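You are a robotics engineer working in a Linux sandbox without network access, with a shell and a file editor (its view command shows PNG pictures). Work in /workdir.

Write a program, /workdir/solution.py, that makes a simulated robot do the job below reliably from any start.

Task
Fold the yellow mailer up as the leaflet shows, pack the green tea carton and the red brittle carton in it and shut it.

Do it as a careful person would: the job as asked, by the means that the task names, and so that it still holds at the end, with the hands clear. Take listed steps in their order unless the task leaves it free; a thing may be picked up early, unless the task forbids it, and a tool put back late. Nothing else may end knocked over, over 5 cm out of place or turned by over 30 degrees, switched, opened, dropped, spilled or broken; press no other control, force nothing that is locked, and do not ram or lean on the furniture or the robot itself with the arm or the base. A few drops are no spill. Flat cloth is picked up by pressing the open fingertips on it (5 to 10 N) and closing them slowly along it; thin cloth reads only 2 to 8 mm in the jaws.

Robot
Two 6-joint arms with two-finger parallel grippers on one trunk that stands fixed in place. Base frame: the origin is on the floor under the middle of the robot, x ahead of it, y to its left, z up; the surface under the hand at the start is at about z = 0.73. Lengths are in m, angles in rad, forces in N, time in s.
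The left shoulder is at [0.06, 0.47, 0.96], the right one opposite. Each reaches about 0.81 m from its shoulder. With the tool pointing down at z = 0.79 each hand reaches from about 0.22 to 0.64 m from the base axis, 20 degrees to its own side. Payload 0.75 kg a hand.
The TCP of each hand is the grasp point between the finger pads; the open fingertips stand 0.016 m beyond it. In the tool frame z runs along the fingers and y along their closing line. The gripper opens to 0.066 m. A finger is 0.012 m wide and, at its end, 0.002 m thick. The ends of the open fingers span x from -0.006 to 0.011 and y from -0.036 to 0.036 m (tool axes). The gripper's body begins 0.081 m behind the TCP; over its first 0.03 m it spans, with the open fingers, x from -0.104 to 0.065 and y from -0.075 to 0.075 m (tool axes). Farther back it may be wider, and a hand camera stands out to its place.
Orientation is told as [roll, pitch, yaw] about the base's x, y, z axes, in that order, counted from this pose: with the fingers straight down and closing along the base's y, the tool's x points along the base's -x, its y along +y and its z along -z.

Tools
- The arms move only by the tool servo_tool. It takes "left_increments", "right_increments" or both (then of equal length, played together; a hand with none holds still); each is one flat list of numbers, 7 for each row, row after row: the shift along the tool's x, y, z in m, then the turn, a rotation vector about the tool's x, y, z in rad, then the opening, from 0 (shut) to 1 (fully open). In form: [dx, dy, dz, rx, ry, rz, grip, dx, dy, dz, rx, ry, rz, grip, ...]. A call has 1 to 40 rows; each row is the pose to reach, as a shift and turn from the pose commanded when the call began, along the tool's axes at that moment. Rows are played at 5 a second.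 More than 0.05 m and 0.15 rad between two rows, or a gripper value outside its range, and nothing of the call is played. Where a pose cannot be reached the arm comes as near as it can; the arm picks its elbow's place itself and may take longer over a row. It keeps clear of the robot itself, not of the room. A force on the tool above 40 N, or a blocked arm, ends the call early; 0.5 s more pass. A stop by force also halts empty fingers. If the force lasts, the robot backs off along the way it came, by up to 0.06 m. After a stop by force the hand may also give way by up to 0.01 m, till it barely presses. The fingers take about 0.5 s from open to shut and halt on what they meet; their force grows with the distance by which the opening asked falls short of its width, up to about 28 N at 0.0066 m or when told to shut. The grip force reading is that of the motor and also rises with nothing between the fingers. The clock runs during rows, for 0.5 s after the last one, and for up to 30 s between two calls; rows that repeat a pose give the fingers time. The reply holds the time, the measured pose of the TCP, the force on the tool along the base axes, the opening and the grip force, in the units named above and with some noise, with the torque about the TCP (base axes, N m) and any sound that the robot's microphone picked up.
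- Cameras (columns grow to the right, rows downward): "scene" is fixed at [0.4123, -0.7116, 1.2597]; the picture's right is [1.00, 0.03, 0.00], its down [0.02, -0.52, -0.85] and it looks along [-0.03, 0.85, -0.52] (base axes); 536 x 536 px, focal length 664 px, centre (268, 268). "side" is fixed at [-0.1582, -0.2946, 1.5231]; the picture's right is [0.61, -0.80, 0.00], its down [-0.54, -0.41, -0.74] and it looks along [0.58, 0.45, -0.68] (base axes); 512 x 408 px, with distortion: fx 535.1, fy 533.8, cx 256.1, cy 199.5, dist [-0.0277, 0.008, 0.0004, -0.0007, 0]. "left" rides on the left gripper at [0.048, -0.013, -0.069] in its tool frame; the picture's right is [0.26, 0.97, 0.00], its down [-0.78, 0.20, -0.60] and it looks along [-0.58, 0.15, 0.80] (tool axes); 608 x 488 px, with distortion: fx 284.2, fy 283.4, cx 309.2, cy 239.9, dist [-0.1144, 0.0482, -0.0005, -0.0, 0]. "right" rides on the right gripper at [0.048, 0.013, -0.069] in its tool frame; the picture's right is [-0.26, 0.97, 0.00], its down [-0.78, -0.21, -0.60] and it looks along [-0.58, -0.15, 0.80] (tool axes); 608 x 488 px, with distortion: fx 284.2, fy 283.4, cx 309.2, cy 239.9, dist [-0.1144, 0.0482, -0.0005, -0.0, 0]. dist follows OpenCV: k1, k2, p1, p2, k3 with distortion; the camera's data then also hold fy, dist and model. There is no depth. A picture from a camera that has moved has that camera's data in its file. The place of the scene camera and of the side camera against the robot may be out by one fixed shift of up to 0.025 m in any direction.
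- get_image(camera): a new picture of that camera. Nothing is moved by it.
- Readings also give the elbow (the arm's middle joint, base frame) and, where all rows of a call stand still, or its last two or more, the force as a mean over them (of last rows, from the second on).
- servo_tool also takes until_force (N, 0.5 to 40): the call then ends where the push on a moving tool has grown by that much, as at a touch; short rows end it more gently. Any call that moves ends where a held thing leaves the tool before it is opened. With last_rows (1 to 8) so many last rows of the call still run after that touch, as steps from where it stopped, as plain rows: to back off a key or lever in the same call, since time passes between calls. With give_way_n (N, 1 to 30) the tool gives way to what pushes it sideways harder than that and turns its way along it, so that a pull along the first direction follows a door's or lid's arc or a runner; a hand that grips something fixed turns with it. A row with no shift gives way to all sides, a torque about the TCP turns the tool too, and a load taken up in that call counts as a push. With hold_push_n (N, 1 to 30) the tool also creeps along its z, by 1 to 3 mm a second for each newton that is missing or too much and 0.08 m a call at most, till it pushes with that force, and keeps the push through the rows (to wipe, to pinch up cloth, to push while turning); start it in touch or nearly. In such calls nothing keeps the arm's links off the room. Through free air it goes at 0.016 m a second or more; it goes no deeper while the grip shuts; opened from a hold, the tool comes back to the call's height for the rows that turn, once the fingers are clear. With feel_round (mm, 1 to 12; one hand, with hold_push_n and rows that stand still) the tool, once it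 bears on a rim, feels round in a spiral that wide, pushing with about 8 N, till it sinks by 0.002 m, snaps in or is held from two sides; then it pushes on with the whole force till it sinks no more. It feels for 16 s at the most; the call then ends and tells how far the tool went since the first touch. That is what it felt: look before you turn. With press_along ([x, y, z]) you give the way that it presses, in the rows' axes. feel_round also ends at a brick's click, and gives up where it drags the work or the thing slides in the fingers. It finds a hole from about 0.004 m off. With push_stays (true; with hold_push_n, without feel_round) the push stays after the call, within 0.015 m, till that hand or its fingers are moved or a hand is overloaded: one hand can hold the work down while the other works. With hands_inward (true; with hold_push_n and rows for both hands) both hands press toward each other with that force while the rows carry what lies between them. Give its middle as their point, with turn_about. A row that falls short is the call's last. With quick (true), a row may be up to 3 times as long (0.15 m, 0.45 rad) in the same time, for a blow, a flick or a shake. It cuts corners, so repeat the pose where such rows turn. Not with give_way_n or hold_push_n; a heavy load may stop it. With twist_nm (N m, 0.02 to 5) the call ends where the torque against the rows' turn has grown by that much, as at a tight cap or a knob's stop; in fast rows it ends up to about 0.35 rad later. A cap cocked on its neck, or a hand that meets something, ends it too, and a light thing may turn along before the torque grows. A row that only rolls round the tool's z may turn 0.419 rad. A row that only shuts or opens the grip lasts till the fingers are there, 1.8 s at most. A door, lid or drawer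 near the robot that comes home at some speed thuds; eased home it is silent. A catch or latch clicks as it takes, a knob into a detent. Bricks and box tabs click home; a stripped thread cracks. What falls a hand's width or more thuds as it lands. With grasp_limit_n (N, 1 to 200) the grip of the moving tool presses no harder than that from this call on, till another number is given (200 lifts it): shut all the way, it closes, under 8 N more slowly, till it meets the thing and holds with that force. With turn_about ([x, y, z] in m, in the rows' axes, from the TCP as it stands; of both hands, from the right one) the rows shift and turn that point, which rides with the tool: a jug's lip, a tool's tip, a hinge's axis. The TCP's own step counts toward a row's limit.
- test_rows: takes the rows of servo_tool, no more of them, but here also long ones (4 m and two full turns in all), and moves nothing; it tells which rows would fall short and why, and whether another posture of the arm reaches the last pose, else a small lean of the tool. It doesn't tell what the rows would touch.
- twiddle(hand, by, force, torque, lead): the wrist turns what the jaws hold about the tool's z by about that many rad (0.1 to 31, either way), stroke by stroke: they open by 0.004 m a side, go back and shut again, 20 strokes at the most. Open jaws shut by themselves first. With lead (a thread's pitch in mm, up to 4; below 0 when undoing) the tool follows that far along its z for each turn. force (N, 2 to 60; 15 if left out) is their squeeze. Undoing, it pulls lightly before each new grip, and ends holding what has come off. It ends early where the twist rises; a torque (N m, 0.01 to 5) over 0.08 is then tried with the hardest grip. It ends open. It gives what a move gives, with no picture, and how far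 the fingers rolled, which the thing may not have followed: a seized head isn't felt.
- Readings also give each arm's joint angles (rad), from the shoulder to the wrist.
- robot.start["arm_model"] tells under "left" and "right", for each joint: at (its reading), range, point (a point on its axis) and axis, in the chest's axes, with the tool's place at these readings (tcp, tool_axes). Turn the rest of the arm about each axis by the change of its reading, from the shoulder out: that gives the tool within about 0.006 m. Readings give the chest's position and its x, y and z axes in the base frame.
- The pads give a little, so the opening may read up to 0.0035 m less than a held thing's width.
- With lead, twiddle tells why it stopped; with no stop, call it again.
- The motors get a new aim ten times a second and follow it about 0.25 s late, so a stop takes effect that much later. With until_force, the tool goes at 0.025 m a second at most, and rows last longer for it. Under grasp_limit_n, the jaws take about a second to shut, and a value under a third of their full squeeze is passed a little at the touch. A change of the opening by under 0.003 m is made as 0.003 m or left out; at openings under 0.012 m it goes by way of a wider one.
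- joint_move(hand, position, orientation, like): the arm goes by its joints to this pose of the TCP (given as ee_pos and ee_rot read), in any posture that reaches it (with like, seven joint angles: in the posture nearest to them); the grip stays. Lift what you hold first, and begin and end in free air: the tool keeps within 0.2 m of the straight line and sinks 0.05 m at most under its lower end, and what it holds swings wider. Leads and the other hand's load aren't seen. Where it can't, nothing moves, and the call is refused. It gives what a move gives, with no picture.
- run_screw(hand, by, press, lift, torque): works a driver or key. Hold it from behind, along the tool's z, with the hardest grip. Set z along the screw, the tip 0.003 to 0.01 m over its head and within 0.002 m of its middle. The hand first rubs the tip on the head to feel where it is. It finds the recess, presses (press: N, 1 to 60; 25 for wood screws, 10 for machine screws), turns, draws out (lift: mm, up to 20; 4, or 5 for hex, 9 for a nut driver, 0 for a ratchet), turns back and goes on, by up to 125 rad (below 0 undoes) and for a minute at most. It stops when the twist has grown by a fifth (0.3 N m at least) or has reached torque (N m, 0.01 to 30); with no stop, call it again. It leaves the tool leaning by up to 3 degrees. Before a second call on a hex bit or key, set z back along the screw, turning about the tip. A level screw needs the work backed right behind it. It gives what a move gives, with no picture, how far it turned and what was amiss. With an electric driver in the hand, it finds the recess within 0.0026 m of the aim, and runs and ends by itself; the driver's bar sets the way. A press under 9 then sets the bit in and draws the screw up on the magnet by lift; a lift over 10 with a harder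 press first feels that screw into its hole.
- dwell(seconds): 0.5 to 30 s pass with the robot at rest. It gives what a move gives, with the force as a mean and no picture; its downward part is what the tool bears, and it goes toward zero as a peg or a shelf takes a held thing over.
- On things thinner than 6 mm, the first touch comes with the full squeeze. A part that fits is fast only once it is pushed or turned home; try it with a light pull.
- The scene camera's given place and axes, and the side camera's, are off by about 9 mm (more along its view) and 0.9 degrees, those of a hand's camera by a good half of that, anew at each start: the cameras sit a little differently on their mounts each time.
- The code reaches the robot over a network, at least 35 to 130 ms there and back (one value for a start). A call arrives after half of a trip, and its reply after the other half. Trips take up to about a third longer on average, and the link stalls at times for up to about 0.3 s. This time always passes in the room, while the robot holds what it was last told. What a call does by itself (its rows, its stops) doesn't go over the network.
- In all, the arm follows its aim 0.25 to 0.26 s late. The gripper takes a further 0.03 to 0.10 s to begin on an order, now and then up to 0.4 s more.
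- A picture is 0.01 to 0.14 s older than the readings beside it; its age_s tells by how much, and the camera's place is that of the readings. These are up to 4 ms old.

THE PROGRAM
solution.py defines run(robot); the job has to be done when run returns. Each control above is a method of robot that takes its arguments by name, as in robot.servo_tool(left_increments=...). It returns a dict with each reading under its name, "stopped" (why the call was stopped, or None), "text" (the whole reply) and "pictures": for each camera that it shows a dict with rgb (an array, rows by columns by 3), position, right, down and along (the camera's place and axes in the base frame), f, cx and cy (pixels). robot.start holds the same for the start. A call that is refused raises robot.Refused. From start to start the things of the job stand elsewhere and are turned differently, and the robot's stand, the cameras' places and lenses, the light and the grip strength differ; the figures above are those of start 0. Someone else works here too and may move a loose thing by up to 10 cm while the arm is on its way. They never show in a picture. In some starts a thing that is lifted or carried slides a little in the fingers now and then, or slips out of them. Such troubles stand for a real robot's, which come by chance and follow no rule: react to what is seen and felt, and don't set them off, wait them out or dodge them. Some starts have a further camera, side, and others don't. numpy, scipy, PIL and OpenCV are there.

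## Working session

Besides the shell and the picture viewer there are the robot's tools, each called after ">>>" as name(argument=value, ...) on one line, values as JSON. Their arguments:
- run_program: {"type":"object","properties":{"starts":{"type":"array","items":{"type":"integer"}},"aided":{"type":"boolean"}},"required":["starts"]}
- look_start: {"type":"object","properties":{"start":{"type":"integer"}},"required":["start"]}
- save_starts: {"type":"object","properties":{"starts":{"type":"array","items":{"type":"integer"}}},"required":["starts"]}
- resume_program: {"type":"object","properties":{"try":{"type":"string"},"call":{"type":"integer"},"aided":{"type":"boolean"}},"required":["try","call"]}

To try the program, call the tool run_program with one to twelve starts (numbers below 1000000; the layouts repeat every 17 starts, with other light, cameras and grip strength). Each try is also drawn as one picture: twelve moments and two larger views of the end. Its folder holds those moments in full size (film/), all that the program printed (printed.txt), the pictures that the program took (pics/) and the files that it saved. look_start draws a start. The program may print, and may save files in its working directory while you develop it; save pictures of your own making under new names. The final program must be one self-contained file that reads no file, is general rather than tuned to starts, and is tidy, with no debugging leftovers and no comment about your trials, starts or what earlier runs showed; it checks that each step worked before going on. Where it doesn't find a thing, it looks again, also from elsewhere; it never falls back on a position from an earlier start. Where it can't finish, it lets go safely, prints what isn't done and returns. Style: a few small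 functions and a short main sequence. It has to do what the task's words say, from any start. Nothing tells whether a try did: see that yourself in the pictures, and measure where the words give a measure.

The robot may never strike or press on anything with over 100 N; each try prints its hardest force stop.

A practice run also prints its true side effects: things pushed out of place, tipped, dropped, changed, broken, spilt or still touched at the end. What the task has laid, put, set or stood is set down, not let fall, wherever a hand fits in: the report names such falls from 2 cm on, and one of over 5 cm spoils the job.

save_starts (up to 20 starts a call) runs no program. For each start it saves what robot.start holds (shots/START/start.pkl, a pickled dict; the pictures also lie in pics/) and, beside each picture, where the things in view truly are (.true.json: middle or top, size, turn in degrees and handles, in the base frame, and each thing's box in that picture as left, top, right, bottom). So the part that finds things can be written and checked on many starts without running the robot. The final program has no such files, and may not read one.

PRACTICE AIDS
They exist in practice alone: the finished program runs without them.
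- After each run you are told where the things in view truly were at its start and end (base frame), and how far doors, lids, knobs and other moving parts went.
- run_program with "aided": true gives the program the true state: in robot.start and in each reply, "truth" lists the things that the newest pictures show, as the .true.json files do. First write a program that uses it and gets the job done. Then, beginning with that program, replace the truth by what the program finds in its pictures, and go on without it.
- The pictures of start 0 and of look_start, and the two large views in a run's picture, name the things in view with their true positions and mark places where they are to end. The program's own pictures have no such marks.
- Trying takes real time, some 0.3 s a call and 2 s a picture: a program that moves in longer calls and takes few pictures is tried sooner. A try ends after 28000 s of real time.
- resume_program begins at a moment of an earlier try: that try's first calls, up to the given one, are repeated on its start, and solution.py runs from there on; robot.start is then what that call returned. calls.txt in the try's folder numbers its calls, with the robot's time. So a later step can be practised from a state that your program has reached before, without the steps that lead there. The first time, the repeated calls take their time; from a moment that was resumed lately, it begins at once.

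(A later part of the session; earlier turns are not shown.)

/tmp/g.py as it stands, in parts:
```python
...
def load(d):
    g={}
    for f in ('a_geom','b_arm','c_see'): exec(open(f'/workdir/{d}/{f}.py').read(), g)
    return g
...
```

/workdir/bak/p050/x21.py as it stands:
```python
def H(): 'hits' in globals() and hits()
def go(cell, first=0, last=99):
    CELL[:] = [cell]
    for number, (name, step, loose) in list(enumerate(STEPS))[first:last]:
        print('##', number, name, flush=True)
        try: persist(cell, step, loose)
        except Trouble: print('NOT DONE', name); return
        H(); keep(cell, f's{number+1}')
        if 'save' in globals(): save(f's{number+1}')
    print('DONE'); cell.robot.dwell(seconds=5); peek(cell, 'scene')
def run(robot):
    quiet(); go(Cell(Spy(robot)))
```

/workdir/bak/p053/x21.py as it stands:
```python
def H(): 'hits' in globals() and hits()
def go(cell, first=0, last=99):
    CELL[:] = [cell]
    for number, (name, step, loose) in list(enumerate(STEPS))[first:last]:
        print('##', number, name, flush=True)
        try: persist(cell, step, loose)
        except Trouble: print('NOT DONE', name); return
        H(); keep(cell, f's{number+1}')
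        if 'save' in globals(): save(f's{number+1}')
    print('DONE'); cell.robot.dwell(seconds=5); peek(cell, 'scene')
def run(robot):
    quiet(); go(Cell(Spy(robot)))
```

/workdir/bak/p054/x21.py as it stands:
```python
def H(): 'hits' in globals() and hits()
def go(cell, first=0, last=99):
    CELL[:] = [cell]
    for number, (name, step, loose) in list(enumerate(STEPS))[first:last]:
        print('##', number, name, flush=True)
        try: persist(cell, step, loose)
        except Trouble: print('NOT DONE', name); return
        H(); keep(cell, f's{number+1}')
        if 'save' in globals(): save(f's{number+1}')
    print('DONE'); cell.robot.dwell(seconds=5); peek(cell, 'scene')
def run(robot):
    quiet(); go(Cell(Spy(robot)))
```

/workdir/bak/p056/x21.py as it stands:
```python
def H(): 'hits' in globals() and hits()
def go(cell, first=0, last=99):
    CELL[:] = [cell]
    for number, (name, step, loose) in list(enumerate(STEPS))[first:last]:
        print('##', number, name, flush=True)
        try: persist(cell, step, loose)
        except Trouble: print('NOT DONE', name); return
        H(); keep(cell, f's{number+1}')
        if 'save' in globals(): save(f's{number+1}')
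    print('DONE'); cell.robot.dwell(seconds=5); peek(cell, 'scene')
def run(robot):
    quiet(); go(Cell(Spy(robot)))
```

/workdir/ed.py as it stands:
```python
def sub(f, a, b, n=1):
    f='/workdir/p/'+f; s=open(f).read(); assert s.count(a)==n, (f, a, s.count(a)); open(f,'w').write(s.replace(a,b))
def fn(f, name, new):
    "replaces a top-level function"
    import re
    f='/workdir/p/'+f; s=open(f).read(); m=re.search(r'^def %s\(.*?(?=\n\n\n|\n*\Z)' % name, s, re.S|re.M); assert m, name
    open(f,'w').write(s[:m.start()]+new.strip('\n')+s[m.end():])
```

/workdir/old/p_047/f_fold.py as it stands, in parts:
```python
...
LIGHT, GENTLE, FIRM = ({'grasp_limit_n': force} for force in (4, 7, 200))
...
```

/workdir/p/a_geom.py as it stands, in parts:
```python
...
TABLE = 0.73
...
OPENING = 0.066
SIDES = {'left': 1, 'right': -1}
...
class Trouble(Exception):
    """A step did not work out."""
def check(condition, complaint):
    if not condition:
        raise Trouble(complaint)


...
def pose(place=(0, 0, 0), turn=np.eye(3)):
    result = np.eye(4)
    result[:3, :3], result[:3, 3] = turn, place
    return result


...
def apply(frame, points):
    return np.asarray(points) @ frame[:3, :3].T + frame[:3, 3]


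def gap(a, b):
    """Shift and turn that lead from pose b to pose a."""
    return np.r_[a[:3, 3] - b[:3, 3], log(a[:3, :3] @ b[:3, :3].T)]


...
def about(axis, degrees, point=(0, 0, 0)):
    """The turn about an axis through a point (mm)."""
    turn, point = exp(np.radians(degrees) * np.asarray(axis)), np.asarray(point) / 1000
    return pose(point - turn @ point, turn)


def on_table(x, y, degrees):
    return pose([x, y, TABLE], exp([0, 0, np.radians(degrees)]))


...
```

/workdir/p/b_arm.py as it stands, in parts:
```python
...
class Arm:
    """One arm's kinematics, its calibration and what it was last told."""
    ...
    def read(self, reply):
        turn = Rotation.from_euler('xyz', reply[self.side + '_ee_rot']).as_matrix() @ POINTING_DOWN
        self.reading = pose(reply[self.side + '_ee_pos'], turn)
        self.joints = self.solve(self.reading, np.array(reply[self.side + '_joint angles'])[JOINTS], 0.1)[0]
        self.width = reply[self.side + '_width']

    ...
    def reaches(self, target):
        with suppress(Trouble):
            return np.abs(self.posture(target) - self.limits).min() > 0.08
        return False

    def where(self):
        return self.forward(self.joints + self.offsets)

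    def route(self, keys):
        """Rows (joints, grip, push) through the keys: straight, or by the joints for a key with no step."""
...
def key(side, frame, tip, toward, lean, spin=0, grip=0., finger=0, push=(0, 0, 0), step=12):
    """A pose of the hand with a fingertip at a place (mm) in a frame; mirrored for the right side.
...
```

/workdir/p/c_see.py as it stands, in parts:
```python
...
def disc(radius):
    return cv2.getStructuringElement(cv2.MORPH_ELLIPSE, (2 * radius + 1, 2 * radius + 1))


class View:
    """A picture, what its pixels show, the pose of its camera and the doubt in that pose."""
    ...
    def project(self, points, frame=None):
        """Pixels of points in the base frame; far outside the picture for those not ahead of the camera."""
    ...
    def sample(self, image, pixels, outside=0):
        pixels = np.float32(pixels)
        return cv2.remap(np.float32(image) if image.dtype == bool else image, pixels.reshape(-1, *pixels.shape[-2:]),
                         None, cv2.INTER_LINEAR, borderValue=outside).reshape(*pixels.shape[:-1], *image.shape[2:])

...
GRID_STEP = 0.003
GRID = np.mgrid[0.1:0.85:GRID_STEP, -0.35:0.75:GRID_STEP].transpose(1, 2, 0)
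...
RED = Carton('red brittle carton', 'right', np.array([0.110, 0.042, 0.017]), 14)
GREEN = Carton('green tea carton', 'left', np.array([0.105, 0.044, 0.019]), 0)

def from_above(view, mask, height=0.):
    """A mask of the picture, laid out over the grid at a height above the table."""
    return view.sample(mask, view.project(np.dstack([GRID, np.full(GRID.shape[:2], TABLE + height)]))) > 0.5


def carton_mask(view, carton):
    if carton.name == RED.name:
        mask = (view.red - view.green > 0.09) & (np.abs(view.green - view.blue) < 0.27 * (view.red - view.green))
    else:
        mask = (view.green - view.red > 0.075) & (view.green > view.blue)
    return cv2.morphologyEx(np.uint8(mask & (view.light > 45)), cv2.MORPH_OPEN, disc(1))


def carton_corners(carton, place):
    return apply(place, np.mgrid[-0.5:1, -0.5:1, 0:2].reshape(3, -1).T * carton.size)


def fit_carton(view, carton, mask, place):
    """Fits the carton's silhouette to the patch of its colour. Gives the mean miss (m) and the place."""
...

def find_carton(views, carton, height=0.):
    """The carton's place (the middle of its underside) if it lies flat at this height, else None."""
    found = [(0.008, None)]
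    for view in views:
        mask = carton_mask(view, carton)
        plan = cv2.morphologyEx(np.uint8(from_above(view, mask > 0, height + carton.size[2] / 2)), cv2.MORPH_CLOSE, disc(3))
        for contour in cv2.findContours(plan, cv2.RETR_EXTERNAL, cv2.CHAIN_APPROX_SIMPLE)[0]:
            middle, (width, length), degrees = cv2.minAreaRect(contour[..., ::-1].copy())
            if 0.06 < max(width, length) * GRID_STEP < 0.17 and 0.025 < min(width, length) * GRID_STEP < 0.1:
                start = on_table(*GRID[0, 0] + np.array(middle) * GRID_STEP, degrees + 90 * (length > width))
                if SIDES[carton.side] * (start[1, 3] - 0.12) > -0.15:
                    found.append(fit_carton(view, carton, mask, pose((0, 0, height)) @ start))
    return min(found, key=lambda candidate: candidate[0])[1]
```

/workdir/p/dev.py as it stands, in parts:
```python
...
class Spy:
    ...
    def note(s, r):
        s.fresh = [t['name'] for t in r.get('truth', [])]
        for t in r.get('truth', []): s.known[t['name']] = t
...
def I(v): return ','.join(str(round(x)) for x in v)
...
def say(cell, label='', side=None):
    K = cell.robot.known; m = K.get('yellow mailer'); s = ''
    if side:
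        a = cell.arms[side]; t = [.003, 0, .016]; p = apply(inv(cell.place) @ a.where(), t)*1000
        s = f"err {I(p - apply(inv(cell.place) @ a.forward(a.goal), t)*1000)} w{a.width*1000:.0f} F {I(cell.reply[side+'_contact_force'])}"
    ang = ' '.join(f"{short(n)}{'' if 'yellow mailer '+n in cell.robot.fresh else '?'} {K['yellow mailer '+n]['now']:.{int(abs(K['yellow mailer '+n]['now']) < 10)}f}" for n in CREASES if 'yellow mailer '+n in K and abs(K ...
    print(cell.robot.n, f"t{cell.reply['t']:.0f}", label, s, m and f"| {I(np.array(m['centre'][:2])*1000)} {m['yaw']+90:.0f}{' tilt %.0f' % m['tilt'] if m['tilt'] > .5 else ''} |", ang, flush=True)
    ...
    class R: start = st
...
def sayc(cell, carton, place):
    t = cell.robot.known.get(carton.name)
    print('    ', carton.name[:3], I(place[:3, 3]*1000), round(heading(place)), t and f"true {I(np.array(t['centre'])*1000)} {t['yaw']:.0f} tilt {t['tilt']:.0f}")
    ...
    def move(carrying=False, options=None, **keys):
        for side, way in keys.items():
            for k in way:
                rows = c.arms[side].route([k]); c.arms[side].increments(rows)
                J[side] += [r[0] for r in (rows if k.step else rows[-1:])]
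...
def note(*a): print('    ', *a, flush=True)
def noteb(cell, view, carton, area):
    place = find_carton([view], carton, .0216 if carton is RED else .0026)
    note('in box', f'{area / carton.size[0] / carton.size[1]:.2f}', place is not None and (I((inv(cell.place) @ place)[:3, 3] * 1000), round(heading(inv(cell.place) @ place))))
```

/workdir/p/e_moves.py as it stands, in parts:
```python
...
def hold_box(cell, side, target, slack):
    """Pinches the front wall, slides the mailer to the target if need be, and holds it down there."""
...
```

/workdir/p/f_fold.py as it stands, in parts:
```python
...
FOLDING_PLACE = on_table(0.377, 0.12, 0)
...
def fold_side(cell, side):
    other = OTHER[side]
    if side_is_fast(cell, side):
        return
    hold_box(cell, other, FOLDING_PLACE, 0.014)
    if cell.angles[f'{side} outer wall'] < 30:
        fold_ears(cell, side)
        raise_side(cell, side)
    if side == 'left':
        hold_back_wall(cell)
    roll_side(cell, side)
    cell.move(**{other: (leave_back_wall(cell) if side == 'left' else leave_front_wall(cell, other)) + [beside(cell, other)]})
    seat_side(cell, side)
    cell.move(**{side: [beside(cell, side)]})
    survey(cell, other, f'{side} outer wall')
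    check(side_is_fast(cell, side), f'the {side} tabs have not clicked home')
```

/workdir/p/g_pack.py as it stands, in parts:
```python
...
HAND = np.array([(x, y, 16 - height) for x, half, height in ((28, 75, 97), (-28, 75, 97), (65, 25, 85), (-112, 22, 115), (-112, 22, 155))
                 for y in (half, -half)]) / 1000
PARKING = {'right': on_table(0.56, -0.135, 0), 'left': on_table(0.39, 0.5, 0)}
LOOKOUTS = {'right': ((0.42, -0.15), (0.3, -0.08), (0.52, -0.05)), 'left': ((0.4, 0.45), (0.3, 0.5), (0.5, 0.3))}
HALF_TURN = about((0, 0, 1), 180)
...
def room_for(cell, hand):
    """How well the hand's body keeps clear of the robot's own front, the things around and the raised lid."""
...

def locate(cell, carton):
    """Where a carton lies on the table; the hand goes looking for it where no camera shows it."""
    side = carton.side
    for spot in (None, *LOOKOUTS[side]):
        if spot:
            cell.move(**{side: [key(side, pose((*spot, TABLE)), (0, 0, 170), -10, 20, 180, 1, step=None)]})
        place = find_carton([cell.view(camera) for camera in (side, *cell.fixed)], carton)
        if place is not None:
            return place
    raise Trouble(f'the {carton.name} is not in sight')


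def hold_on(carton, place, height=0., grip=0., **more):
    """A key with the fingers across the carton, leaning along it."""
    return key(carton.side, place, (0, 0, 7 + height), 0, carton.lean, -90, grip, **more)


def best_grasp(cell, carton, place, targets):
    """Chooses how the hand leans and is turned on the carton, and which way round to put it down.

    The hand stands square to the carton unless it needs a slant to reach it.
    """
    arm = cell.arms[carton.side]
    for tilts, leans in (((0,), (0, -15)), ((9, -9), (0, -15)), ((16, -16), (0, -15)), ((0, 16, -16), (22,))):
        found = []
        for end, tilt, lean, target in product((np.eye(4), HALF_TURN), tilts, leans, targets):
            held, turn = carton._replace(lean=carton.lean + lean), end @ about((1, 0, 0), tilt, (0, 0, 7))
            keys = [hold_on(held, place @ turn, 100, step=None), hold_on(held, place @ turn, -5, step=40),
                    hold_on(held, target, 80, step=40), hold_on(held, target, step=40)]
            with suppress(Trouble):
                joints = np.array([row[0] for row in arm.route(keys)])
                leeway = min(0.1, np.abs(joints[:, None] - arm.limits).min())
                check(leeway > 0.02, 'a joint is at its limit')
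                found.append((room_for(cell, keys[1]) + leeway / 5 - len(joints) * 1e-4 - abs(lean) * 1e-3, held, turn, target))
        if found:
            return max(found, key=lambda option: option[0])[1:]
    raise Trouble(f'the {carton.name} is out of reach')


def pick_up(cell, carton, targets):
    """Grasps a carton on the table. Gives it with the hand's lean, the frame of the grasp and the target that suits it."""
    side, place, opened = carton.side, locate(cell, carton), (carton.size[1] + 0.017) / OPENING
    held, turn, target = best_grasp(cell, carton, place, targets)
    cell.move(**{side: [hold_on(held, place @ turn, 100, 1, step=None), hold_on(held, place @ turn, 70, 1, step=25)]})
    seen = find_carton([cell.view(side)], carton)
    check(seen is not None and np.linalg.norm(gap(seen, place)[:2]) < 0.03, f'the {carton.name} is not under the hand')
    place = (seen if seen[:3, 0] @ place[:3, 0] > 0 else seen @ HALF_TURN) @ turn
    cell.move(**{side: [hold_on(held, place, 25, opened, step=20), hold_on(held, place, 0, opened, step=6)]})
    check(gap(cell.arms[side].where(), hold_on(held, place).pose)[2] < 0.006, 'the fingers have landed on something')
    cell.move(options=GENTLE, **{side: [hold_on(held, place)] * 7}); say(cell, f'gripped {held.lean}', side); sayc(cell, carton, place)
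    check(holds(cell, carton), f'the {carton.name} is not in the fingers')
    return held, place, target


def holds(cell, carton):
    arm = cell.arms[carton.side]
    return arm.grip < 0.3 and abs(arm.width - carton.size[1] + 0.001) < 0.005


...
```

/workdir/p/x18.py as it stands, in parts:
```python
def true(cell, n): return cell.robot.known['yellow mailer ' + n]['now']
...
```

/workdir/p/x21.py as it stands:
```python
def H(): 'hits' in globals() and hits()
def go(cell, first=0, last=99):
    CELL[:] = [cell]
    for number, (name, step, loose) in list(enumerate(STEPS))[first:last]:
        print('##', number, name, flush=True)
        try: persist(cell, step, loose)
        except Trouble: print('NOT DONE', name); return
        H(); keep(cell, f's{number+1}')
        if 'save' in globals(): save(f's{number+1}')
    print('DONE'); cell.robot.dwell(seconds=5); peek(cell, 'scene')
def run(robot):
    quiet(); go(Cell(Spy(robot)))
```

```bash
cd /workdir && python3 - <<'E'
from ed import *
fn('c_see.py','find_carton','''def find_carton(views, carton, tolerance=0.008):
    """The place of a carton on the table (the middle of its underside), or None if no view fits it well enough."""
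    found = [(tolerance, None)]
    for view in views:
        mask = carton_mask(view, carton)
        plan = cv2.morphologyEx(np.uint8(from_above(view, mask > 0, carton.size[2] / 2)), cv2.MORPH_CLOSE, disc(3))
        for contour in cv2.findContours(plan, cv2.RETR_EXTERNAL, cv2.CHAIN_APPROX_SIMPLE)[0]:
            middle, (width, length), degrees = cv2.minAreaRect(contour[..., ::-1].copy())
            if 0.06 < max(width, length) * GRID_STEP < 0.17 and 0.025 < min(width, length) * GRID_STEP < 0.1:
                start = on_table(*GRID[0, 0] + np.array(middle) * GRID_STEP, degrees + 90 * (length > width))
                if SIDES[carton.side] * (start[1, 3] - 0.12) > -0.15:
                    found.append(fit_carton(view, carton, mask, start))
    return min(found, key=lambda candidate: candidate[0])[1]
''')
sub('c_see.py','def from_above(view, mask, height=0.):','def from_above(view, mask, height):')
fn('g_pack.py','locate','''def locate(cell, carton):
    """Where a carton lies on the table; the hand goes looking for it where no camera shows it well."""
    side = carton.side
    for spot, tolerance in zip((None, *LOOKOUTS[side]), (0.0045, 0.005, 0.006, 0.008)):
        if spot:
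            cell.move(**{side: [key(side, pose((*spot, TABLE)), (0, 0, 170), -10, 20, 180, 1, step=None)]})
        place = find_carton([cell.view(camera) for camera in (side, *cell.fixed)], carton, tolerance)
        if place is not None:
            note('located', spot, I(place[:2, 3] * 1000)); return place
    raise Trouble(f'the {carton.name} is not in sight')
''')
fn('g_pack.py','best_grasp','''def best_grasp(cell, carton, place, targets):
    """Gives the carton with the lean of the hand on it, the frame of the grasp and the target that suits it.

    The hand stands square to the carton unless it needs a slant to reach it.
    """
    arm = cell.arms[carton.side]
    for tilts, leans in (((0,), (0, -15)), ((9, -9), (0, -15)), ((16, -16), (0, -15)), ((0, 16, -16), (22,))):
        found = []
        for end, tilt, lean, target in product((np.eye(4), HALF_TURN), tilts, leans, targets):
            held, grasp = carton._replace(lean=carton.lean + lean), place @ end @ about((1, 0, 0), tilt, (0, 0, 7))
            keys = [hold_on(held, grasp, 100, step=None), hold_on(held, grasp, -5, step=40),
                    hold_on(held, target, 80, step=40), hold_on(held, target, step=40)]
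            with suppress(Trouble):
                joints = np.array([row[0] for row in arm.route(keys)])
                leeway = min(0.1, np.abs(joints[:, None] - arm.limits).min())
                check(leeway > 0.02, 'a joint is at its limit')
                found.append((room_for(cell, keys[1]) + leeway / 5 - len(joints) * 1e-4 - abs(lean) * 1e-3, held, grasp, target))
        if found:
            return max(found, key=lambda option: option[0])[1:]
    raise Trouble(f'the {carton.name} is out of reach')


def hover_over(cell, carton, targets):
    """Brings the open hand over a carton and settles on a grasp by what the hand sees from there."""
    side = carton.side
    held, grasp, target = best_grasp(cell, carton, locate(cell, carton), targets)
    for height in (75, 100, 75, 100):
        above = hold_on(held, grasp, height, 1, step=25)
        cell.move(**{side: [hold_on(held, grasp, 100, 1, step=None), above]})
        seen = find_carton([cell.view(side)], carton)
        held, grasp, target = best_grasp(cell, carton, locate(cell, carton) if seen is None else seen, targets)
        miss = gap(hold_on(held, grasp, height).pose, above.pose); note('hover', seen is not None, I(miss * 1000), held.lean)
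        if seen is not None and np.linalg.norm(miss[:3]) < 0.03 and np.linalg.norm(miss[3:]) < 0.35:
            return held, grasp, target
    raise Trouble(f'the {carton.name} is not under the hand')
''')
fn('g_pack.py','pick_up','''def pick_up(cell, carton, targets):
    side, opened = carton.side, (carton.size[1] + 0.017) / OPENING
    held, grasp, target = hover_over(cell, carton, targets)
    cell.move(**{side: [hold_on(held, grasp, 25, opened, step=20), hold_on(held, grasp, 0, opened, step=6)]})
    check(gap(cell.arms[side].where(), hold_on(held, grasp).pose)[2] < 0.006, 'the fingers have landed on something')
    cell.move(options=GENTLE, **{side: [hold_on(held, grasp)] * 7}); say(cell, f'gripped {held.lean}', side); sayc(cell, carton, grasp)
    check(holds(cell, carton), f'the {carton.name} is not in the fingers')
    return held, grasp, target
''')
sub('f_fold.py','hold_box(cell, other, FOLDING_PLACE, 0.014)','hold_box(cell, other, FOLDING_PLACE, 0.01)')
fn('dev.py','noteb','''def noteb(cell, view, carton, area): note('in box', f'{area / carton.size[0] / carton.size[1]:.2f}')
''')
E
tail -5 p/dev.py; cat > /tmp/o.py <<'E'
import pickle
exec(''.join(open(f'/workdir/p/{f}.py').read() for f in ('a_geom','b_arm','c_see','d_cell','e_moves','f_fold','g_pack')))
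st=pickle.load(open('/workdir/shots/0/start.pkl','rb'))
rows=[]
for side in SIDES:
  arm=Arm(st,side); ims=[]
  for spot in LOOKOUTS[side]:
    k=key(side, pose((*spot, TABLE)), (0, 0, 170), -10, 20, 180, 1, step=None)
    v=View(st['pictures'][side], k.pose@arm.mount,(.1,.1))
    lum=np.float32(st['pictures'][side]['rgb']).sum(2)
    free=~(v.hidden&(lum<150))
    m=from_above(v,free,.01); im=np.dstack([m*120]*3).astype(np.uint8)
    for x,y in ((.39,.5),(.56,-.135),(.335,-.115),(.513,.45),(.53,.33),(.3,.52),(.41,-.19),(.3,-.13),(.64,-.15)):
        cv2.circle(im,(int((y+.35)/.003),int((x-.1)/.003)),5,(0,0,255),-1)
    ims.append(cv2.copyMakeBorder(im,2,2,2,2,0,value=(255,255,255))); print(side,spot,arm.reaches(k.pose),apply(k.pose,HAND).min(0).round(2),apply(k.pose,HAND).max(0).round(2))
  rows.append(np.hstack(ims))
cv2.imwrite('/workdir/v/a.png',np.vstack(rows))
E
python3 /tmp/o.py
```

```text
    for s, q in J.items():
        if q: q = np.array(q); m = np.minimum(q - c.arms[s].limits[0], c.arms[s].limits[1] - q).min(0); G = max(np.linalg.norm(np.array(list(product((1, -1), repeat=6))) @ (np.linalg.inv(c.arms[s].chain(j)[1].T)[:3] * STIFFNESS * PLAY).T, axis=1).max() for j in q[::3]); out.append(f'{s[0]}{m.min()*57.3:.0f}j{m.argmin()} {G:.0f}N')
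    return ' '.join(out)
def note(*a): print('    ', *a, flush=True)
def noteb(cell, view, carton, area): note('in box', f'{area / carton.size[0] / carton.size[1]:.2f}')
left (0.4, 0.45) True [0.29 0.39 0.97] [0.44 0.58 1.05]
left (0.3, 0.5) True [0.19 0.44 0.97] [0.34 0.63 1.05]
left (0.5, 0.3) True [0.39 0.24 0.97] [0.54 0.43 1.05]
right (0.42, -0.15) True [ 0.31 -0.28  0.97] [ 0.46 -0.09  1.05]
right (0.3, -0.08) True [ 0.19 -0.21  0.97] [ 0.34 -0.02  1.05]
right (0.52, -0.05) True [ 0.41 -0.18  0.97] [0.56 0.01 1.05]
```

View /workdir/v/a.png

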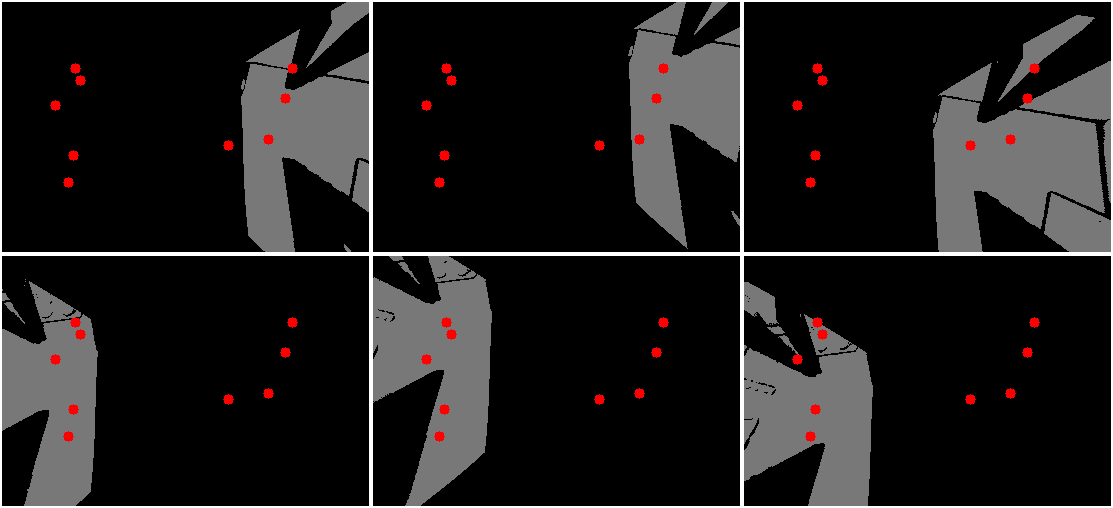

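```bash
cd /workdir && cat > /tmp/o.py <<'E'
import pickle, glob, json
exec(''.join(open(f'/workdir/p/{f}.py').read() for f in ('a_geom','b_arm','c_see','d_cell','e_moves','f_fold','g_pack')))
st=pickle.load(open('/workdir/shots/0/start.pkl','rb'))
P={RED.name:[],GREEN.name:[]}
for n in range(17):
    got={}
    for f in glob.glob(f'/workdir/shots/{n}/pics/*.true.json'):
        t=json.load(open(f)); t=t if isinstance(t,list) else t.get('things',t.get('truth'))
        for x in t:
            if x['name'] in P: got[x['name']]=x
    for k,x in got.items(): P[k].append((*x['centre'][:2],x['yaw']))
rng=np.random.default_rng(0)
for c in (GREEN,RED):
    side=c.side; arm=Arm(st,side); print(c.name,[tuple(np.round(p[:2],2).tolist()) for p in P[c.name]])
    base=P[c.name]+([(.39,.5,0)]*17 if c is GREEN else [(.56,-.135,0)]*9+[(.335,-.115,90)]*9)
    pl=[on_table(*p) for p in base]*3+[on_table(*(np.array(p[:2])+rng.uniform(-.08,.08,2)),p[2]) for p in base*2]
    v=View(st['pictures'][side], np.eye(4),(.1,.1)); lum=cv2.blur(np.float32(st['pictures'][side]['rgb']).sum(2),(9,9))
    free=cv2.erode(np.uint8(~(v.hidden&(lum<150))),disc(3)); free[:110]=1
    free=cv2.morphologyEx(free,cv2.MORPH_CLOSE,disc(4))>0
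    pts=np.array([carton_corners(c,p) for p in pl]); R={}
    for x in np.arange(.28,.55,.02):
      for y in (np.arange(.3,.56,.02) if c is GREEN else np.arange(-.22,-.07,.02)):
        k=key(side, pose((x,y, TABLE)), (0, 0, 200), -10, 20, 180, 1, step=None)
        if arm.reaches(k.pose): R[(round(x,2),round(y,2))]=(v.sample(free,v.project(pts,k.pose@arm.mount))>.5).all(1)
    seen=np.zeros(len(pl),bool)
    for _ in range(3):
        b=max(R,key=lambda s:(R[s]|seen).sum()); seen|=R[b]; print(' ',tuple(map(float,b)),R[b].mean().round(2),seen.mean().round(2))
E
python3 /tmp/o.py
```

```text
green tea carton [(0.3, 0.49), (0.54, 0.33), (0.32, 0.51), (0.51, 0.45), (0.41, 0.5), (0.24, 0.52), (0.31, 0.52), (0.46, 0.46), (0.44, 0.43), (0.44, 0.51), (0.42, 0.48), (0.4, 0.47), (0.37, 0.46), (0.43, 0.42), (0.48, 0.45), (0.34, 0.45), (0.36, 0.51)]
  (0.32, 0.3) 0.89 0.89
  (0.4, 0.42) 0.37 0.96
  (0.28, 0.5) 0.74 0.99
red brittle carton [(0.42, -0.2), (0.56, -0.12), (0.52, -0.14), (0.41, -0.18), (0.46, -0.15), (0.3, -0.12), (0.35, -0.15), (0.38, -0.19), (0.32, -0.2), (0.4, -0.18), (0.53, -0.11), (0.46, -0.1), (0.38, -0.19), (0.32, -0.18), (0.44, -0.11), (0.55, -0.12), (0.37, -0.18)]
  (0.3, -0.12) 0.87 0.87
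  (0.34, -0.08) 0.67 0.96
  (0.36, -0.18) 0.53 0.99
```

```bash
cd /workdir && python3 - <<'E'
from ed import *
sub('g_pack.py',"LOOKOUTS = {'right': ((0.42, -0.15), (0.3, -0.08), (0.52, -0.05)), 'left': ((0.4, 0.45), (0.3, 0.5), (0.5, 0.3))}","LOOKOUTS = {'right': ((0.3, -0.12), (0.46, -0.18), (0.34, -0.08)), 'left': ((0.32, 0.32), (0.3, 0.5), (0.44, 0.42))}")
sub('g_pack.py',"(0, 0, 170), -10, 20","(0, 0, 200), -10, 20")
E
./mkp p/x21.py; for s in 68 70 74 81; do ./lg 056_start$s 12 13 | grep -v anchored | cut -c1-170; done
```

```text
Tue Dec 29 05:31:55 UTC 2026
## 12 shut the lid
386 t669 side pinch err 1,-1,0 w2 F -3,1,3 | 365,29 0 | LLW 0.0
387 t678 lid down err 1,0,3 w2 F 1,1,2 | 367,29 0 tilt 1 | BW 91 lid 77 LWT 96 LIW 84 LLW -16 RWT 94 RLW -19
388 t681 lid up err -1,-1,1 w2 F -7,2,3 | 364,29 0 | lid 12 LLW -0.3 RLW -7.6
392   SEE 187 0.66 365,28,0 moved -2,2,0 vs 1,-1,0 RLW -0(-8)
393 t688 pinched err 1,1,2 w2 F -2,-4,1 | 365,29 -1 | RIW 86 RLW -1.0
394 t690 handed err -1,0,0 w46 F 5,-2,-6 | 365,29 -1 | 
395 t700 pinched err 1,0,0 w2 F -5,6,1 | 365,30 -1 | 
396 t703 twist err 2,0,1 w2 F -1,6,3 | 361,31 -1 tilt 1 | LLW 68 RLW 66
397 t705 cocked err 3,6,-2 w7 F -4,9,3 | 366,34 -1 tilt 1 | lid 16 TF 56 LLW 94 RLW 87
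397 t705 cocked err 2,-4,0 w6 F -4,-11,2 | 366,34 -1 tilt 1 | 
398 t708 low err 3,5,-3 w7 F 0,2,2 | 368,34 -1 | lid 43
399 t711 wings free err 2,0,1 w19 F 2,-4,-2 | 365,30 -1 | LLW 88
404   SEE 143 0.75 365,28,-1 moved 1,0,-1 vs 0,-2,0 lid 41 TF 56 LWT 96
406 t728 backed err 2,0,-2 w0 F 10,-6,-7 | 365,30 -1 | 
407 t732 bent err 3,1,4 w47 F 2,5,-2 | 367,30 -1 | lid 45 TF 115
408 t734 in err 1,-2,-1 w40 F -1,2,5 | 367,29 -1 | lid 65
409 t736 in err 4,-4,-2 w42 F 1,0,6 | 368,29 -1 | lid 71
415   SEE 123 0.59 360,29,2 moved -5,1,3 vs 2,-2,0 TF 92(103) RWT 95 RLW 93(89)
417 t754 pressed err 0,-4,-4 w0 F 1,3,6 | 357,30 2 | lid 90 TF 90
423   SEE 229 0.75 357,29,2 moved -3,0,0 vs 0,-1,0 TF 85(89) RLW 93(89)
DONE
425 t760 peek  | 357,30 2 | 
## 12 shut the lid
251 t536 side pinch err 1,-1,0 w2 F -3,2,3 | 368,26 -1 | 
252 t544 lid down err 0,0,3 w2 F 3,2,-1 | 372,24 1 tilt 1 | BW 91 lid 77 LWT 96 LIW 83 LLW -15 RWT 93 RLW -19
253 t548 lid up err 0,-1,1 w2 F -7,2,3 | 366,27 -2 tilt 1 | lid 13 LLW 1.9 RLW -7.6
256   SEE 114 0.59 368,27,-2 moved 0,2,-2 vs 2,0,0 RLW 1(-8)
257 t556 pinched err 1,2,1 w2 F -5,-4,2 | 367,28 -3 | RIW 86 RLW 0.1
258 t558 handed err 0,0,-1 w46 F 6,-2,-6 | 367,28 -2 | 
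259 t566 pinched err 0,0,0 w2 F -4,4,1 | 367,28 -3 | 
260 t570 twist err 0,1,0 w2 F -4,6,1 | 364,30 -3 tilt 1 | LLW 69 RLW 66
261 t572 cocked err 3,6,-2 w6 F -4,11,1 | 370,31 -3 | TF 57 LLW 94 RLW 89
261 t572 cocked err 3,-4,0 w6 F -4,-12,2 | 370,31 -3 | 
262 t575 low err 3,4,-2 w8 F 1,2,3 | 371,31 -3 | lid 42 LLW 98
263 t577 wings free err 2,-1,1 w20 F 2,-3,-1 | 368,28 -4 | LLW 88
267   SEE 60 0.62 368,29,-4 moved 0,2,-1 vs 0,1,0 lid 41
269 t593 backed err -1,0,-3 w0 F 11,-7,-8 | 368,28 -4 | 
270 t597 bent err 2,1,5 w46 F 1,6,-2 | 370,28 -4 | lid 45 TF 118
271 t599 in err -1,-1,-1 w41 F -2,2,6 | 371,28 -3 | lid 65 TF 114
272 t600 in err 1,-1,0 w41 F -2,2,6 | 371,28 -3 | lid 72 TF 111
277   SEE 102 0.59 365,28,0 moved -3,-1,4 vs 1,-2,0 TF 93(102) LLW 90
279 t617 pressed err -2,-3,-5 w0 F 0,-1,6 | 363,27 0 | lid 91 TF 88
284   SEE 127 0.62 362,26,0 moved -3,-2,0 vs -1,-1,0 lid 87(91) TF 85(88) RLW 85(89)
DONE
286 t624 peek  | 363,27 0 | 
## 12 shut the lid
320 t587 side pinch err 2,1,1 w2 F -4,3,4 | 369,24 -1 | LLW 0.0
321 t595 lid down err 1,1,3 w2 F 3,1,1 | 374,22 0 tilt 2 | BW 91 lid 77 LWT 96 LIW 84 LLW -15 RWT 93 RLW -19
322 t599 lid up err -1,-1,1 w2 F -6,2,3 | 368,23 -1 | lid 13 LLW 0.7 RLW -7.4
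326   SEE 174 0.68 369,25,-1 moved -2,0,-1 vs 1,2,0 RLW 1(-7)
327 t606 pinched err 2,1,0 w2 F -4,-4,1 | 369,24 -1 | RIW 86 RLW -0.2
328 t608 handed err 0,0,0 w46 F 6,-1,-6 | 369,24 -1 | 
329 t617 pinched err 2,-2,1 w2 F -5,4,1 | 369,24 -1 | 
330 t621 twist err 1,1,1 w2 F -2,6,3 | 365,25 -2 | LLW 68 RLW 66
331 t623 cocked err 4,7,-1 w6 F -4,12,3 | 371,23 -1 | LLW 89 RLW 94
331 t623 cocked err 5,-5,0 w7 F -3,-11,2 | 371,23 -1 | 
332 t626 low err 4,6,-1 w6 F 1,2,4 | 372,22 -1 | lid 41
333 t628 wings free err 2,1,2 w20 F 1,-4,-2 | 369,23 -1 | TF 56 RLW 88
338   SEE 109 0.73 371,25,-1 moved 3,-1,0 vs 2,2,0
340 t644 backed err 1,0,0 w0 F 11,-5,-6 | 369,23 -1 | 
341 t648 bent err 3,-1,4 w46 F 3,8,-1 | 372,22 -1 | lid 44 TF 116
TEXT 342 ['stopped in row 6 (right hand): the held thing left the tool']
343 t650 in err 1,-2,-1 w39 F -5,-6,3 | 373,22 -1 | lid 64
344 t652 in err 2,-2,-3 w42 F -1,0,6 | 372,23 -1 | lid 72 TF 109
350   SEE 121 0.66 368,24,1 moved -3,-1,2 vs 3,0,0 lid 70 TF 93(102) LLW 90 RLW 91(89)
353 t670 pressed err -1,-2,-4 w0 F 1,1,4 | 363,23 1 | lid 90 TF 90
360   SEE 183 0.70 364,24,1 moved -4,-1,0 vs 1,1,0 TF 82(89)
DONE
362 t678 peek  | 363,23 1 | 
## 12 shut the lid
310 t599 side pinch err 1,-1,1 w2 F -5,3,3 | 375,28 0 | LLW 1.1
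311 t607 lid down err 2,1,3 w2 F 2,2,4 | 377,28 1 tilt 2 | BW 91 lid 78 LWT 96 LIW 84 LLW -16 RWT 94 RLW -20
312 t611 lid up err -1,0,1 w2 F -6,1,3 | 373,29 -1 | lid 14 LLW 1.1 RLW -8.0
316   SEE 173 0.66 369,29,-1 moved 1,2,-1 vs -4,0,0 RLW 0(-8)
317 t618 pinched err 0,0,1 w2 F -2,-3,1 | 374,30 -1 | RIW 86 RLW -0.5
318 t620 handed err 0,1,2 w46 F 6,0,-6 | 374,30 -1 | 
319 t630 pinched err 2,0,1 w2 F -4,5,0 | 374,31 -1 | 
320 t633 twist err -1,1,1 w2 F -4,5,3 | 373,31 -1 | LLW 66 RLW 66
321 t636 cocked err 3,6,-1 w6 F -1,8,3 | 380,32 -1 | TF 60 LLW 92 RLW 87
321 t636 cocked err 4,-4,-1 w5 F -5,-12,3 | 380,32 -1 | 
322 t639 low err 3,6,-2 w6 F 2,3,4 | 381,31 -1 | lid 42
323 t642 wings free err 0,3,-1 w20 F 1,-4,-5 | 377,32 1 | LLW 88
328   SEE 101 0.69 371,34,1 moved 1,5,2 vs -6,2,0 lid 42 LOW 93(90)
330 t659 backed err -1,-1,-2 w0 F 10,-4,-7 | 377,32 1 | 
331 t663 bent err 3,1,5 w46 F 4,7,0 | 380,31 1 | lid 46 TF 118
332 t665 in err 1,-3,0 w41 F -2,0,5 | 381,29 2 | lid 64
333 t666 in err 2,-2,-1 w41 F -1,2,5 | 381,29 2 | lid 72 TF 114
339   SEE 168 0.69 368,31,3 moved -3,-3,3 vs -5,2,-1 TF 93(102) LOW 89 RLW 93(89)
341 t684 pressed err -1,-2,-3 w0 F 0,0,4 | 373,29 4 | lid 90 TF 90
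347   SEE 223 0.73 369,29,3 moved 1,-2,0 vs -4,0,-1 TF 85(89) LLW 85(89) RLW 93(89)
DONE
349 t691 peek  | 373,29 4 | 
```

```bash
cd /workdir && (timeout 560 python3 rep.py p/x21.py "new(9, mu=.8, kc=.018); cell.place=None; go(cell, 0, 3)" 2>&1 | grep -v misfit | cut -c1-160 | tail -30); ls runs/056_start70/film | head -20
```

```text
## 0 find the mailer
     anchored left 0,0,0,0,0,0
     anchored right 0,0,0,0,0,0
## 1 put the red carton aside
     located None 400,-183
     located None 400,-183
     hover True 1,0,0,0,0,-3 14
36 t28 gripped 14 err 0,0,0 w42 F -1,1,8 | 336,109 11 | 
     red 401,-183,730 43 true 402,-184,738 43 tilt 0
38 t32 set err -1,0,0 w42 F -26,-19,10 | 336,109 11 | 
     red 560,-135,730 0 true 560,-136,738 -0 tilt 0
     located None 559,-132
   HITS red brittle carton/r.p f 3
## 2 put the green carton aside
     located None 440,507
DONE
47 t35 peek  | 336,109 11 | 
00_0s.png
01_32s.png
02_64s.png
03_126s.png
04_207s.png
05_300s.png
06_373s.png
07_414s.png
08_442s.png
09_508s.png
10_579s.png
11_632s.png
```

>>> run_program(starts=[71,83,84,85,89,91,93,94,95,96,98,99], aided=true)

```text
start 71: the program ran to its end; ended at 665 s after 335 calls; force stops 0; side effects: none; picture: runs/057_start71/film.png
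truly, at the start (base frame, m): yellow mailer middle [0.303, 0.122, 0.731], turned -88.0 degrees; green tea carton middle [0.513, 0.45, 0.739], turned 78.0 degrees; yellow mailer inside top [0.307, 0.122, 0.733], turned -88.0 degrees; red brittle carton middle [0.407, -0.177, 0.738], turned 84.0 degrees; yellow mailer right wall top middle [0.308, -0.04, 0.731], turned to 0.0 degrees (shut 90.0, open 0.0); yellow mailer right inner wall middle [0.309, -0.075, 0.731], turned to 0.0 degrees (shut 90.0, open 0.0); yellow mailer right outer wall middle [0.307, -0.004, 0.731], turned to -0.0 degrees (shut 90.0, open 0.0); yellow mailer right back ear middle [0.394, 0.01, 0.731], turned to 0.0 degrees (shut 90.0, open 0.0); yellow mailer left inner wall middle [0.296, 0.319, 0.731], turned to 0.0 degrees (shut 90.0, open 0.0); yellow mailer left wall top middle [0.298, 0.284, 0.731], turned to 0.0 degrees (shut 90.0, open 0.0); yellow mailer left outer wall middle [0.299, 0.248, 0.731], turned to -0.0 degrees (shut 90.0, open 0.0); yellow mailer right front ear middle [0.219, 0.005, 0.731], turned to -0.0 degrees (shut 90.0, open 0.0); yellow mailer right lid wing middle [0.483, 0.022, 0.731], turned to 0.0 degrees (shut 90.0, open 0.0); yellow mailer left back ear middle [0.387, 0.24, 0.731], turned to 0.0 degrees (shut 90.0, open 0.0); yellow mailer back wall middle [0.392, 0.125, 0.731], turned to -0.0 degrees (shut 90.0, open 0.0); yellow mailer left front ear middle [0.211, 0.234, 0.731], turned to -0.0 degrees (shut 90.0, open 0.0)
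truly, at the end (base frame, m): yellow mailer middle [0.366, 0.029, 0.732], turned -89.0 degrees; yellow mailer right wall top middle [0.368, -0.061, 0.796], turned to 92.9 degrees (shut 90.0, open 0.0); yellow mailer left wall top middle [0.364, 0.119, 0.796], turned to 94.9 degrees (shut 90.0, open 0.0); yellow mailer right outer wall middle [0.368, -0.064, 0.764], turned to 89.6 degrees (shut 90.0, open 0.0); yellow mailer left outer wall middle [0.364, 0.123, 0.764], turned to 89.6 degrees (shut 90.0, open 0.0); yellow mailer right lid wing middle [0.369, -0.053, 0.77], turned to 89.0 degrees (shut 90.0, open 0.0); yellow mailer left lid wing middle [0.365, 0.111, 0.77], turned to 89.0 degrees (shut 90.0, open 0.0); yellow mailer right inner wall middle [0.368, -0.057, 0.764], turned to 86.5 degrees (shut 90.0, open 0.0); yellow mailer left inner wall middle [0.364, 0.115, 0.764], turned to 84.5 degrees (shut 90.0, open 0.0); banded mug middle [0.389, -0.325, 0.77], turned -174.0 degrees; banded cup middle [0.282, -0.324, 0.762], turned -174.0 degrees; yellow mailer lid middle [0.366, 0.029, 0.794], turned to 91.0 degrees (shut 90.0, open 0.0); yellow mailer tuck flap middle [0.312, 0.028, 0.763], turned to 88.7 degrees (shut 90.0, open 0.0); yellow mailer front wall middle [0.309, 0.028, 0.764], turned to 89.2 degrees (shut 90.0, open 0.0); yellow mailer back wall middle [0.422, 0.03, 0.764], turned to 91.2 degrees (shut 90.0, open 0.0); brass spoon middle [0.49, -0.32, 0.744], turned -90.0 degrees
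truly, parts that move: yellow mailer right wall top turns from 90 (shut) to 0 (open) degrees: 0 at the start, -0.5 to 92.9 on the way, 92.9 at the end; yellow mailer right inner wall turns from 90 (shut) to 0 (open) degrees: 0 at the start, 0 to 110.6 on the way, 86.5 at the end; yellow mailer right outer wall turns from 90 (shut) to 0 (open) degrees: -0 at the start, -0 to 90.4 on the way, 89.6 at the end; yellow mailer right back ear turns from 90 (shut) to 0 (open) degrees: 0 at the start, -9.8 to 158.4 on the way, 89.5 at the end; yellow mailer left inner wall turns from 90 (shut) to 0 (open) degrees: 0 at the start, 0 to 107.5 on the way, 84.5 at the end; yellow mailer left wall top turns from 90 (shut) to 0 (open) degrees: 0 at the start, 0 to 96 on the way, 94.9 at the end; yellow mailer left outer wall turns from 90 (shut) to 0 (open) degrees: -0 at the start, -0 to 90.4 on the way, 89.6 at the end; yellow mailer right front ear turns from 90 (shut) to 0 (open) degrees: -0 at the start, -40.1 to 147.5 on the way, 89.5 at the end

start 83: the program ran to its end; ended at 737 s after 401 calls; force stops 0; side effects: none; picture: runs/057_start83/film.png
truly, at the start (base frame, m): yellow mailer middle [0.307, 0.098, 0.731], turned -73.0 degrees; green tea carton middle [0.341, 0.451, 0.739], turned 115.0 degrees; yellow mailer inside top [0.311, 0.1, 0.733], turned -73.0 degrees; red brittle carton middle [0.55, -0.12, 0.738], turned 117.0 degrees; green tea mat middle [0.377, -0.715, 0.732], turned -90.0 degrees; yellow mailer left lid wing middle [0.445, 0.252, 0.731], turned to -0.0 degrees (shut 90.0, open 0.0); banded mug middle [0.389, -0.416, 0.77], turned 177.0 degrees; yellow mailer left back ear middle [0.357, 0.234, 0.731], turned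 to 0.0 degrees (shut 90.0, open 0.0); small mesh pot middle [0.515, -0.435, 0.774], turned 180.0 degrees; banded cup middle [0.282, -0.417, 0.762], turned 177.0 degrees; yellow mailer lid middle [0.476, 0.151, 0.731], turned to -0.0 degrees (shut 90.0, open 0.0); yellow mailer tuck flap middle [0.556, 0.175, 0.731], turned to -0.0 degrees (shut 90.0, open 0.0); tea setting leaflet middle [0.673, -0.695, 0.863], turned -90.0 degrees; yellow mailer left inner wall middle [0.249, 0.287, 0.731], turned to 0.0 degrees (shut 90.0, open 0.0); yellow mailer left wall top middle [0.259, 0.253, 0.731], turned to 0.0 degrees (shut 90.0, open 0.0); yellow mailer left outer wall middle [0.27, 0.219, 0.731], turned to -0.0 degrees (shut 90.0, open 0.0)
truly, at the end (base frame, m): yellow mailer right wall top middle [0.365, -0.06, 0.796], turned to 93.1 degrees (shut 90.0, open 0.0); yellow mailer left wall top middle [0.36, 0.12, 0.796], turned to 94.8 degrees (shut 90.0, open 0.0); yellow mailer right outer wall middle [0.365, -0.063, 0.764], turned to 89.6 degrees (shut 90.0, open 0.0); yellow mailer left outer wall middle [0.36, 0.124, 0.764], turned to 89.6 degrees (shut 90.0, open 0.0); yellow mailer right lid wing middle [0.365, -0.052, 0.771], turned to 89.0 degrees (shut 90.0, open 0.0); yellow mailer left lid wing middle [0.361, 0.113, 0.771], turned to 89.0 degrees (shut 90.0, open 0.0); yellow mailer right inner wall middle [0.365, -0.056, 0.764], turned to 86.3 degrees (shut 90.0, open 0.0); yellow mailer left inner wall middle [0.36, 0.117, 0.764], turned to 84.6 degrees (shut 90.0, open 0.0); banded mug middle [0.389, -0.325, 0.77], turned -174.0 degrees; banded cup middle [0.282, -0.324, 0.762], turned -174.0 degrees; yellow mailer lid middle [0.363, 0.03, 0.795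], turned to 90.2 degrees (shut 90.0, open 0.0); yellow mailer tuck flap middle [0.309, 0.029, 0.765], turned to 89.5 degrees (shut 90.0, open 0.0); yellow mailer front wall middle [0.306, 0.029, 0.764], turned to 89.2 degrees (shut 90.0, open 0.0); yellow mailer back wall middle [0.418, 0.032, 0.764], turned to 91.2 degrees (shut 90.0, open 0.0); brass spoon middle [0.49, -0.32, 0.744], turned -90.0 degrees; cup tray middle [0.34, -0.37, 0.738], turned -90.0 degrees
truly, parts that move: yellow mailer left lid wing turns from 90 (shut) to 0 (open) degrees: -0 at the start, -24.4 to 90.9 on the way, 89 at the end; yellow mailer left back ear turns from 90 (shut) to 0 (open) degrees: 0 at the start, -10.6 to 158.7 on the way, 89.5 at the end; yellow mailer lid turns from 90 (shut) to 0 (open) degrees: -0 at the start, -6.1 to 90.2 on the way, 90.2 at the end; yellow mailer tuck flap turns from 90 (shut) to 0 (open) degrees: -0 at the start, -0.4 to 119.3 on the way, 89.5 at the end; yellow mailer left inner wall turns from 90 (shut) to 0 (open) degrees: 0 at the start, -0.2 to 109 on the way, 84.6 at the end; yellow mailer left wall top turns from 90 (shut) to 0 (open) degrees: 0 at the start, -0.1 to 96.1 on the way, 94.8 at the end; yellow mailer left outer wall turns from 90 (shut) to 0 (open) degrees: -0 at the start, -0 to 90.4 on the way, 89.6 at the end; yellow mailer right outer wall turns from 90 (shut) to 0 (open) degrees: -0 at the start, -0 to 90.4 on the way, 89.6 at the end

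start 84: the program ran to its end; ended at 652 s after 324 calls; force stops 0; side effects: none; picture: runs/057_start84/film.png
truly, at the start (base frame, m): yellow mailer middle [0.319, 0.116, 0.731], turned -104.0 degrees; green tea carton middle [0.356, 0.514, 0.739], turned 146.0 degrees; yellow mailer inside top [0.323, 0.115, 0.733], turned -104.0 degrees; red brittle carton middle [0.37, -0.18, 0.738], turned -123.0 degrees; yellow mailer right back ear middle [0.375, -0.018, 0.731], turned to 0.0 degrees (shut 90.0, open 0.0); yellow mailer right outer wall middle [0.288, -0.006, 0.731], turned to -0.0 degrees (shut 90.0, open 0.0); yellow mailer right wall top middle [0.279, -0.041, 0.731], turned to 0.0 degrees (shut 90.0, open 0.0); yellow mailer back wall middle [0.405, 0.093, 0.731], turned to -0.0 degrees (shut 90.0, open 0.0); yellow mailer right lid wing middle [0.464, -0.031, 0.731], turned to 0.0 degrees (shut 90.0, open 0.0); yellow mailer right inner wall middle [0.27, -0.075, 0.731], turned to 0.0 degrees (shut 90.0, open 0.0); yellow mailer right front ear middle [0.205, 0.026, 0.731], turned to -0.0 degrees (shut 90.0, open 0.0); yellow mailer lid middle [0.49, 0.072, 0.731], turned to -0.0 degrees (shut 90.0, open 0.0); yellow mailer front wall middle [0.233, 0.138, 0.731], turned to 0.0 degrees (shut 90.0, open 0.0); yellow mailer left back ear middle [0.432, 0.205, 0.731], turned to 0.0 degrees (shut 90.0, open 0.0); yellow mailer left inner wall middle [0.368, 0.307, 0.731], turned to 0.0 degrees (shut 90.0, open 0.0); yellow mailer tuck flap middle [0.571, 0.051, 0.731], turned to -0.0 degrees (shut 90.0, open 0.0)
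truly, at the end (base frame, m): yellow mailer middle [0.371, 0.029, 0.731], turned -90.0 degrees; yellow mailer right wall top middle [0.372, -0.061, 0.796], turned to 94.0 degrees (shut 90.0, open 0.0); yellow mailer left wall top middle [0.37, 0.12, 0.796], turned to 94.6 degrees (shut 90.0, open 0.0); yellow mailer right outer wall middle [0.372, -0.064, 0.764], turned to 89.6 degrees (shut 90.0, open 0.0); yellow mailer right lid wing middle [0.372, -0.053, 0.77], turned to 89.0 degrees (shut 90.0, open 0.0); yellow mailer left outer wall middle [0.37, 0.123, 0.764], turned to 89.6 degrees (shut 90.0, open 0.0); yellow mailer right inner wall middle [0.371, -0.057, 0.764], turned to 85.4 degrees (shut 90.0, open 0.0); yellow mailer left lid wing middle [0.371, 0.112, 0.77], turned to 89.0 degrees (shut 90.0, open 0.0); yellow mailer left inner wall middle [0.37, 0.116, 0.764], turned to 84.7 degrees (shut 90.0, open 0.0); banded mug middle [0.389, -0.325, 0.77], turned -174.0 degrees; banded cup middle [0.282, -0.324, 0.762], turned -174.0 degrees; yellow mailer lid middle [0.371, 0.029, 0.794], turned to 90.9 degrees (shut 90.0, open 0.0); yellow mailer tuck flap middle [0.317, 0.029, 0.763], turned to 88.7 degrees (shut 90.0, open 0.0); yellow mailer front wall middle [0.314, 0.029, 0.764], turned to 89.2 degrees (shut 90.0, open 0.0); yellow mailer back wall middle [0.427, 0.03, 0.764], turned to 91.2 degrees (shut 90.0, open 0.0); brass spoon middle [0.49, -0.32, 0.744], turned -90.0 degrees
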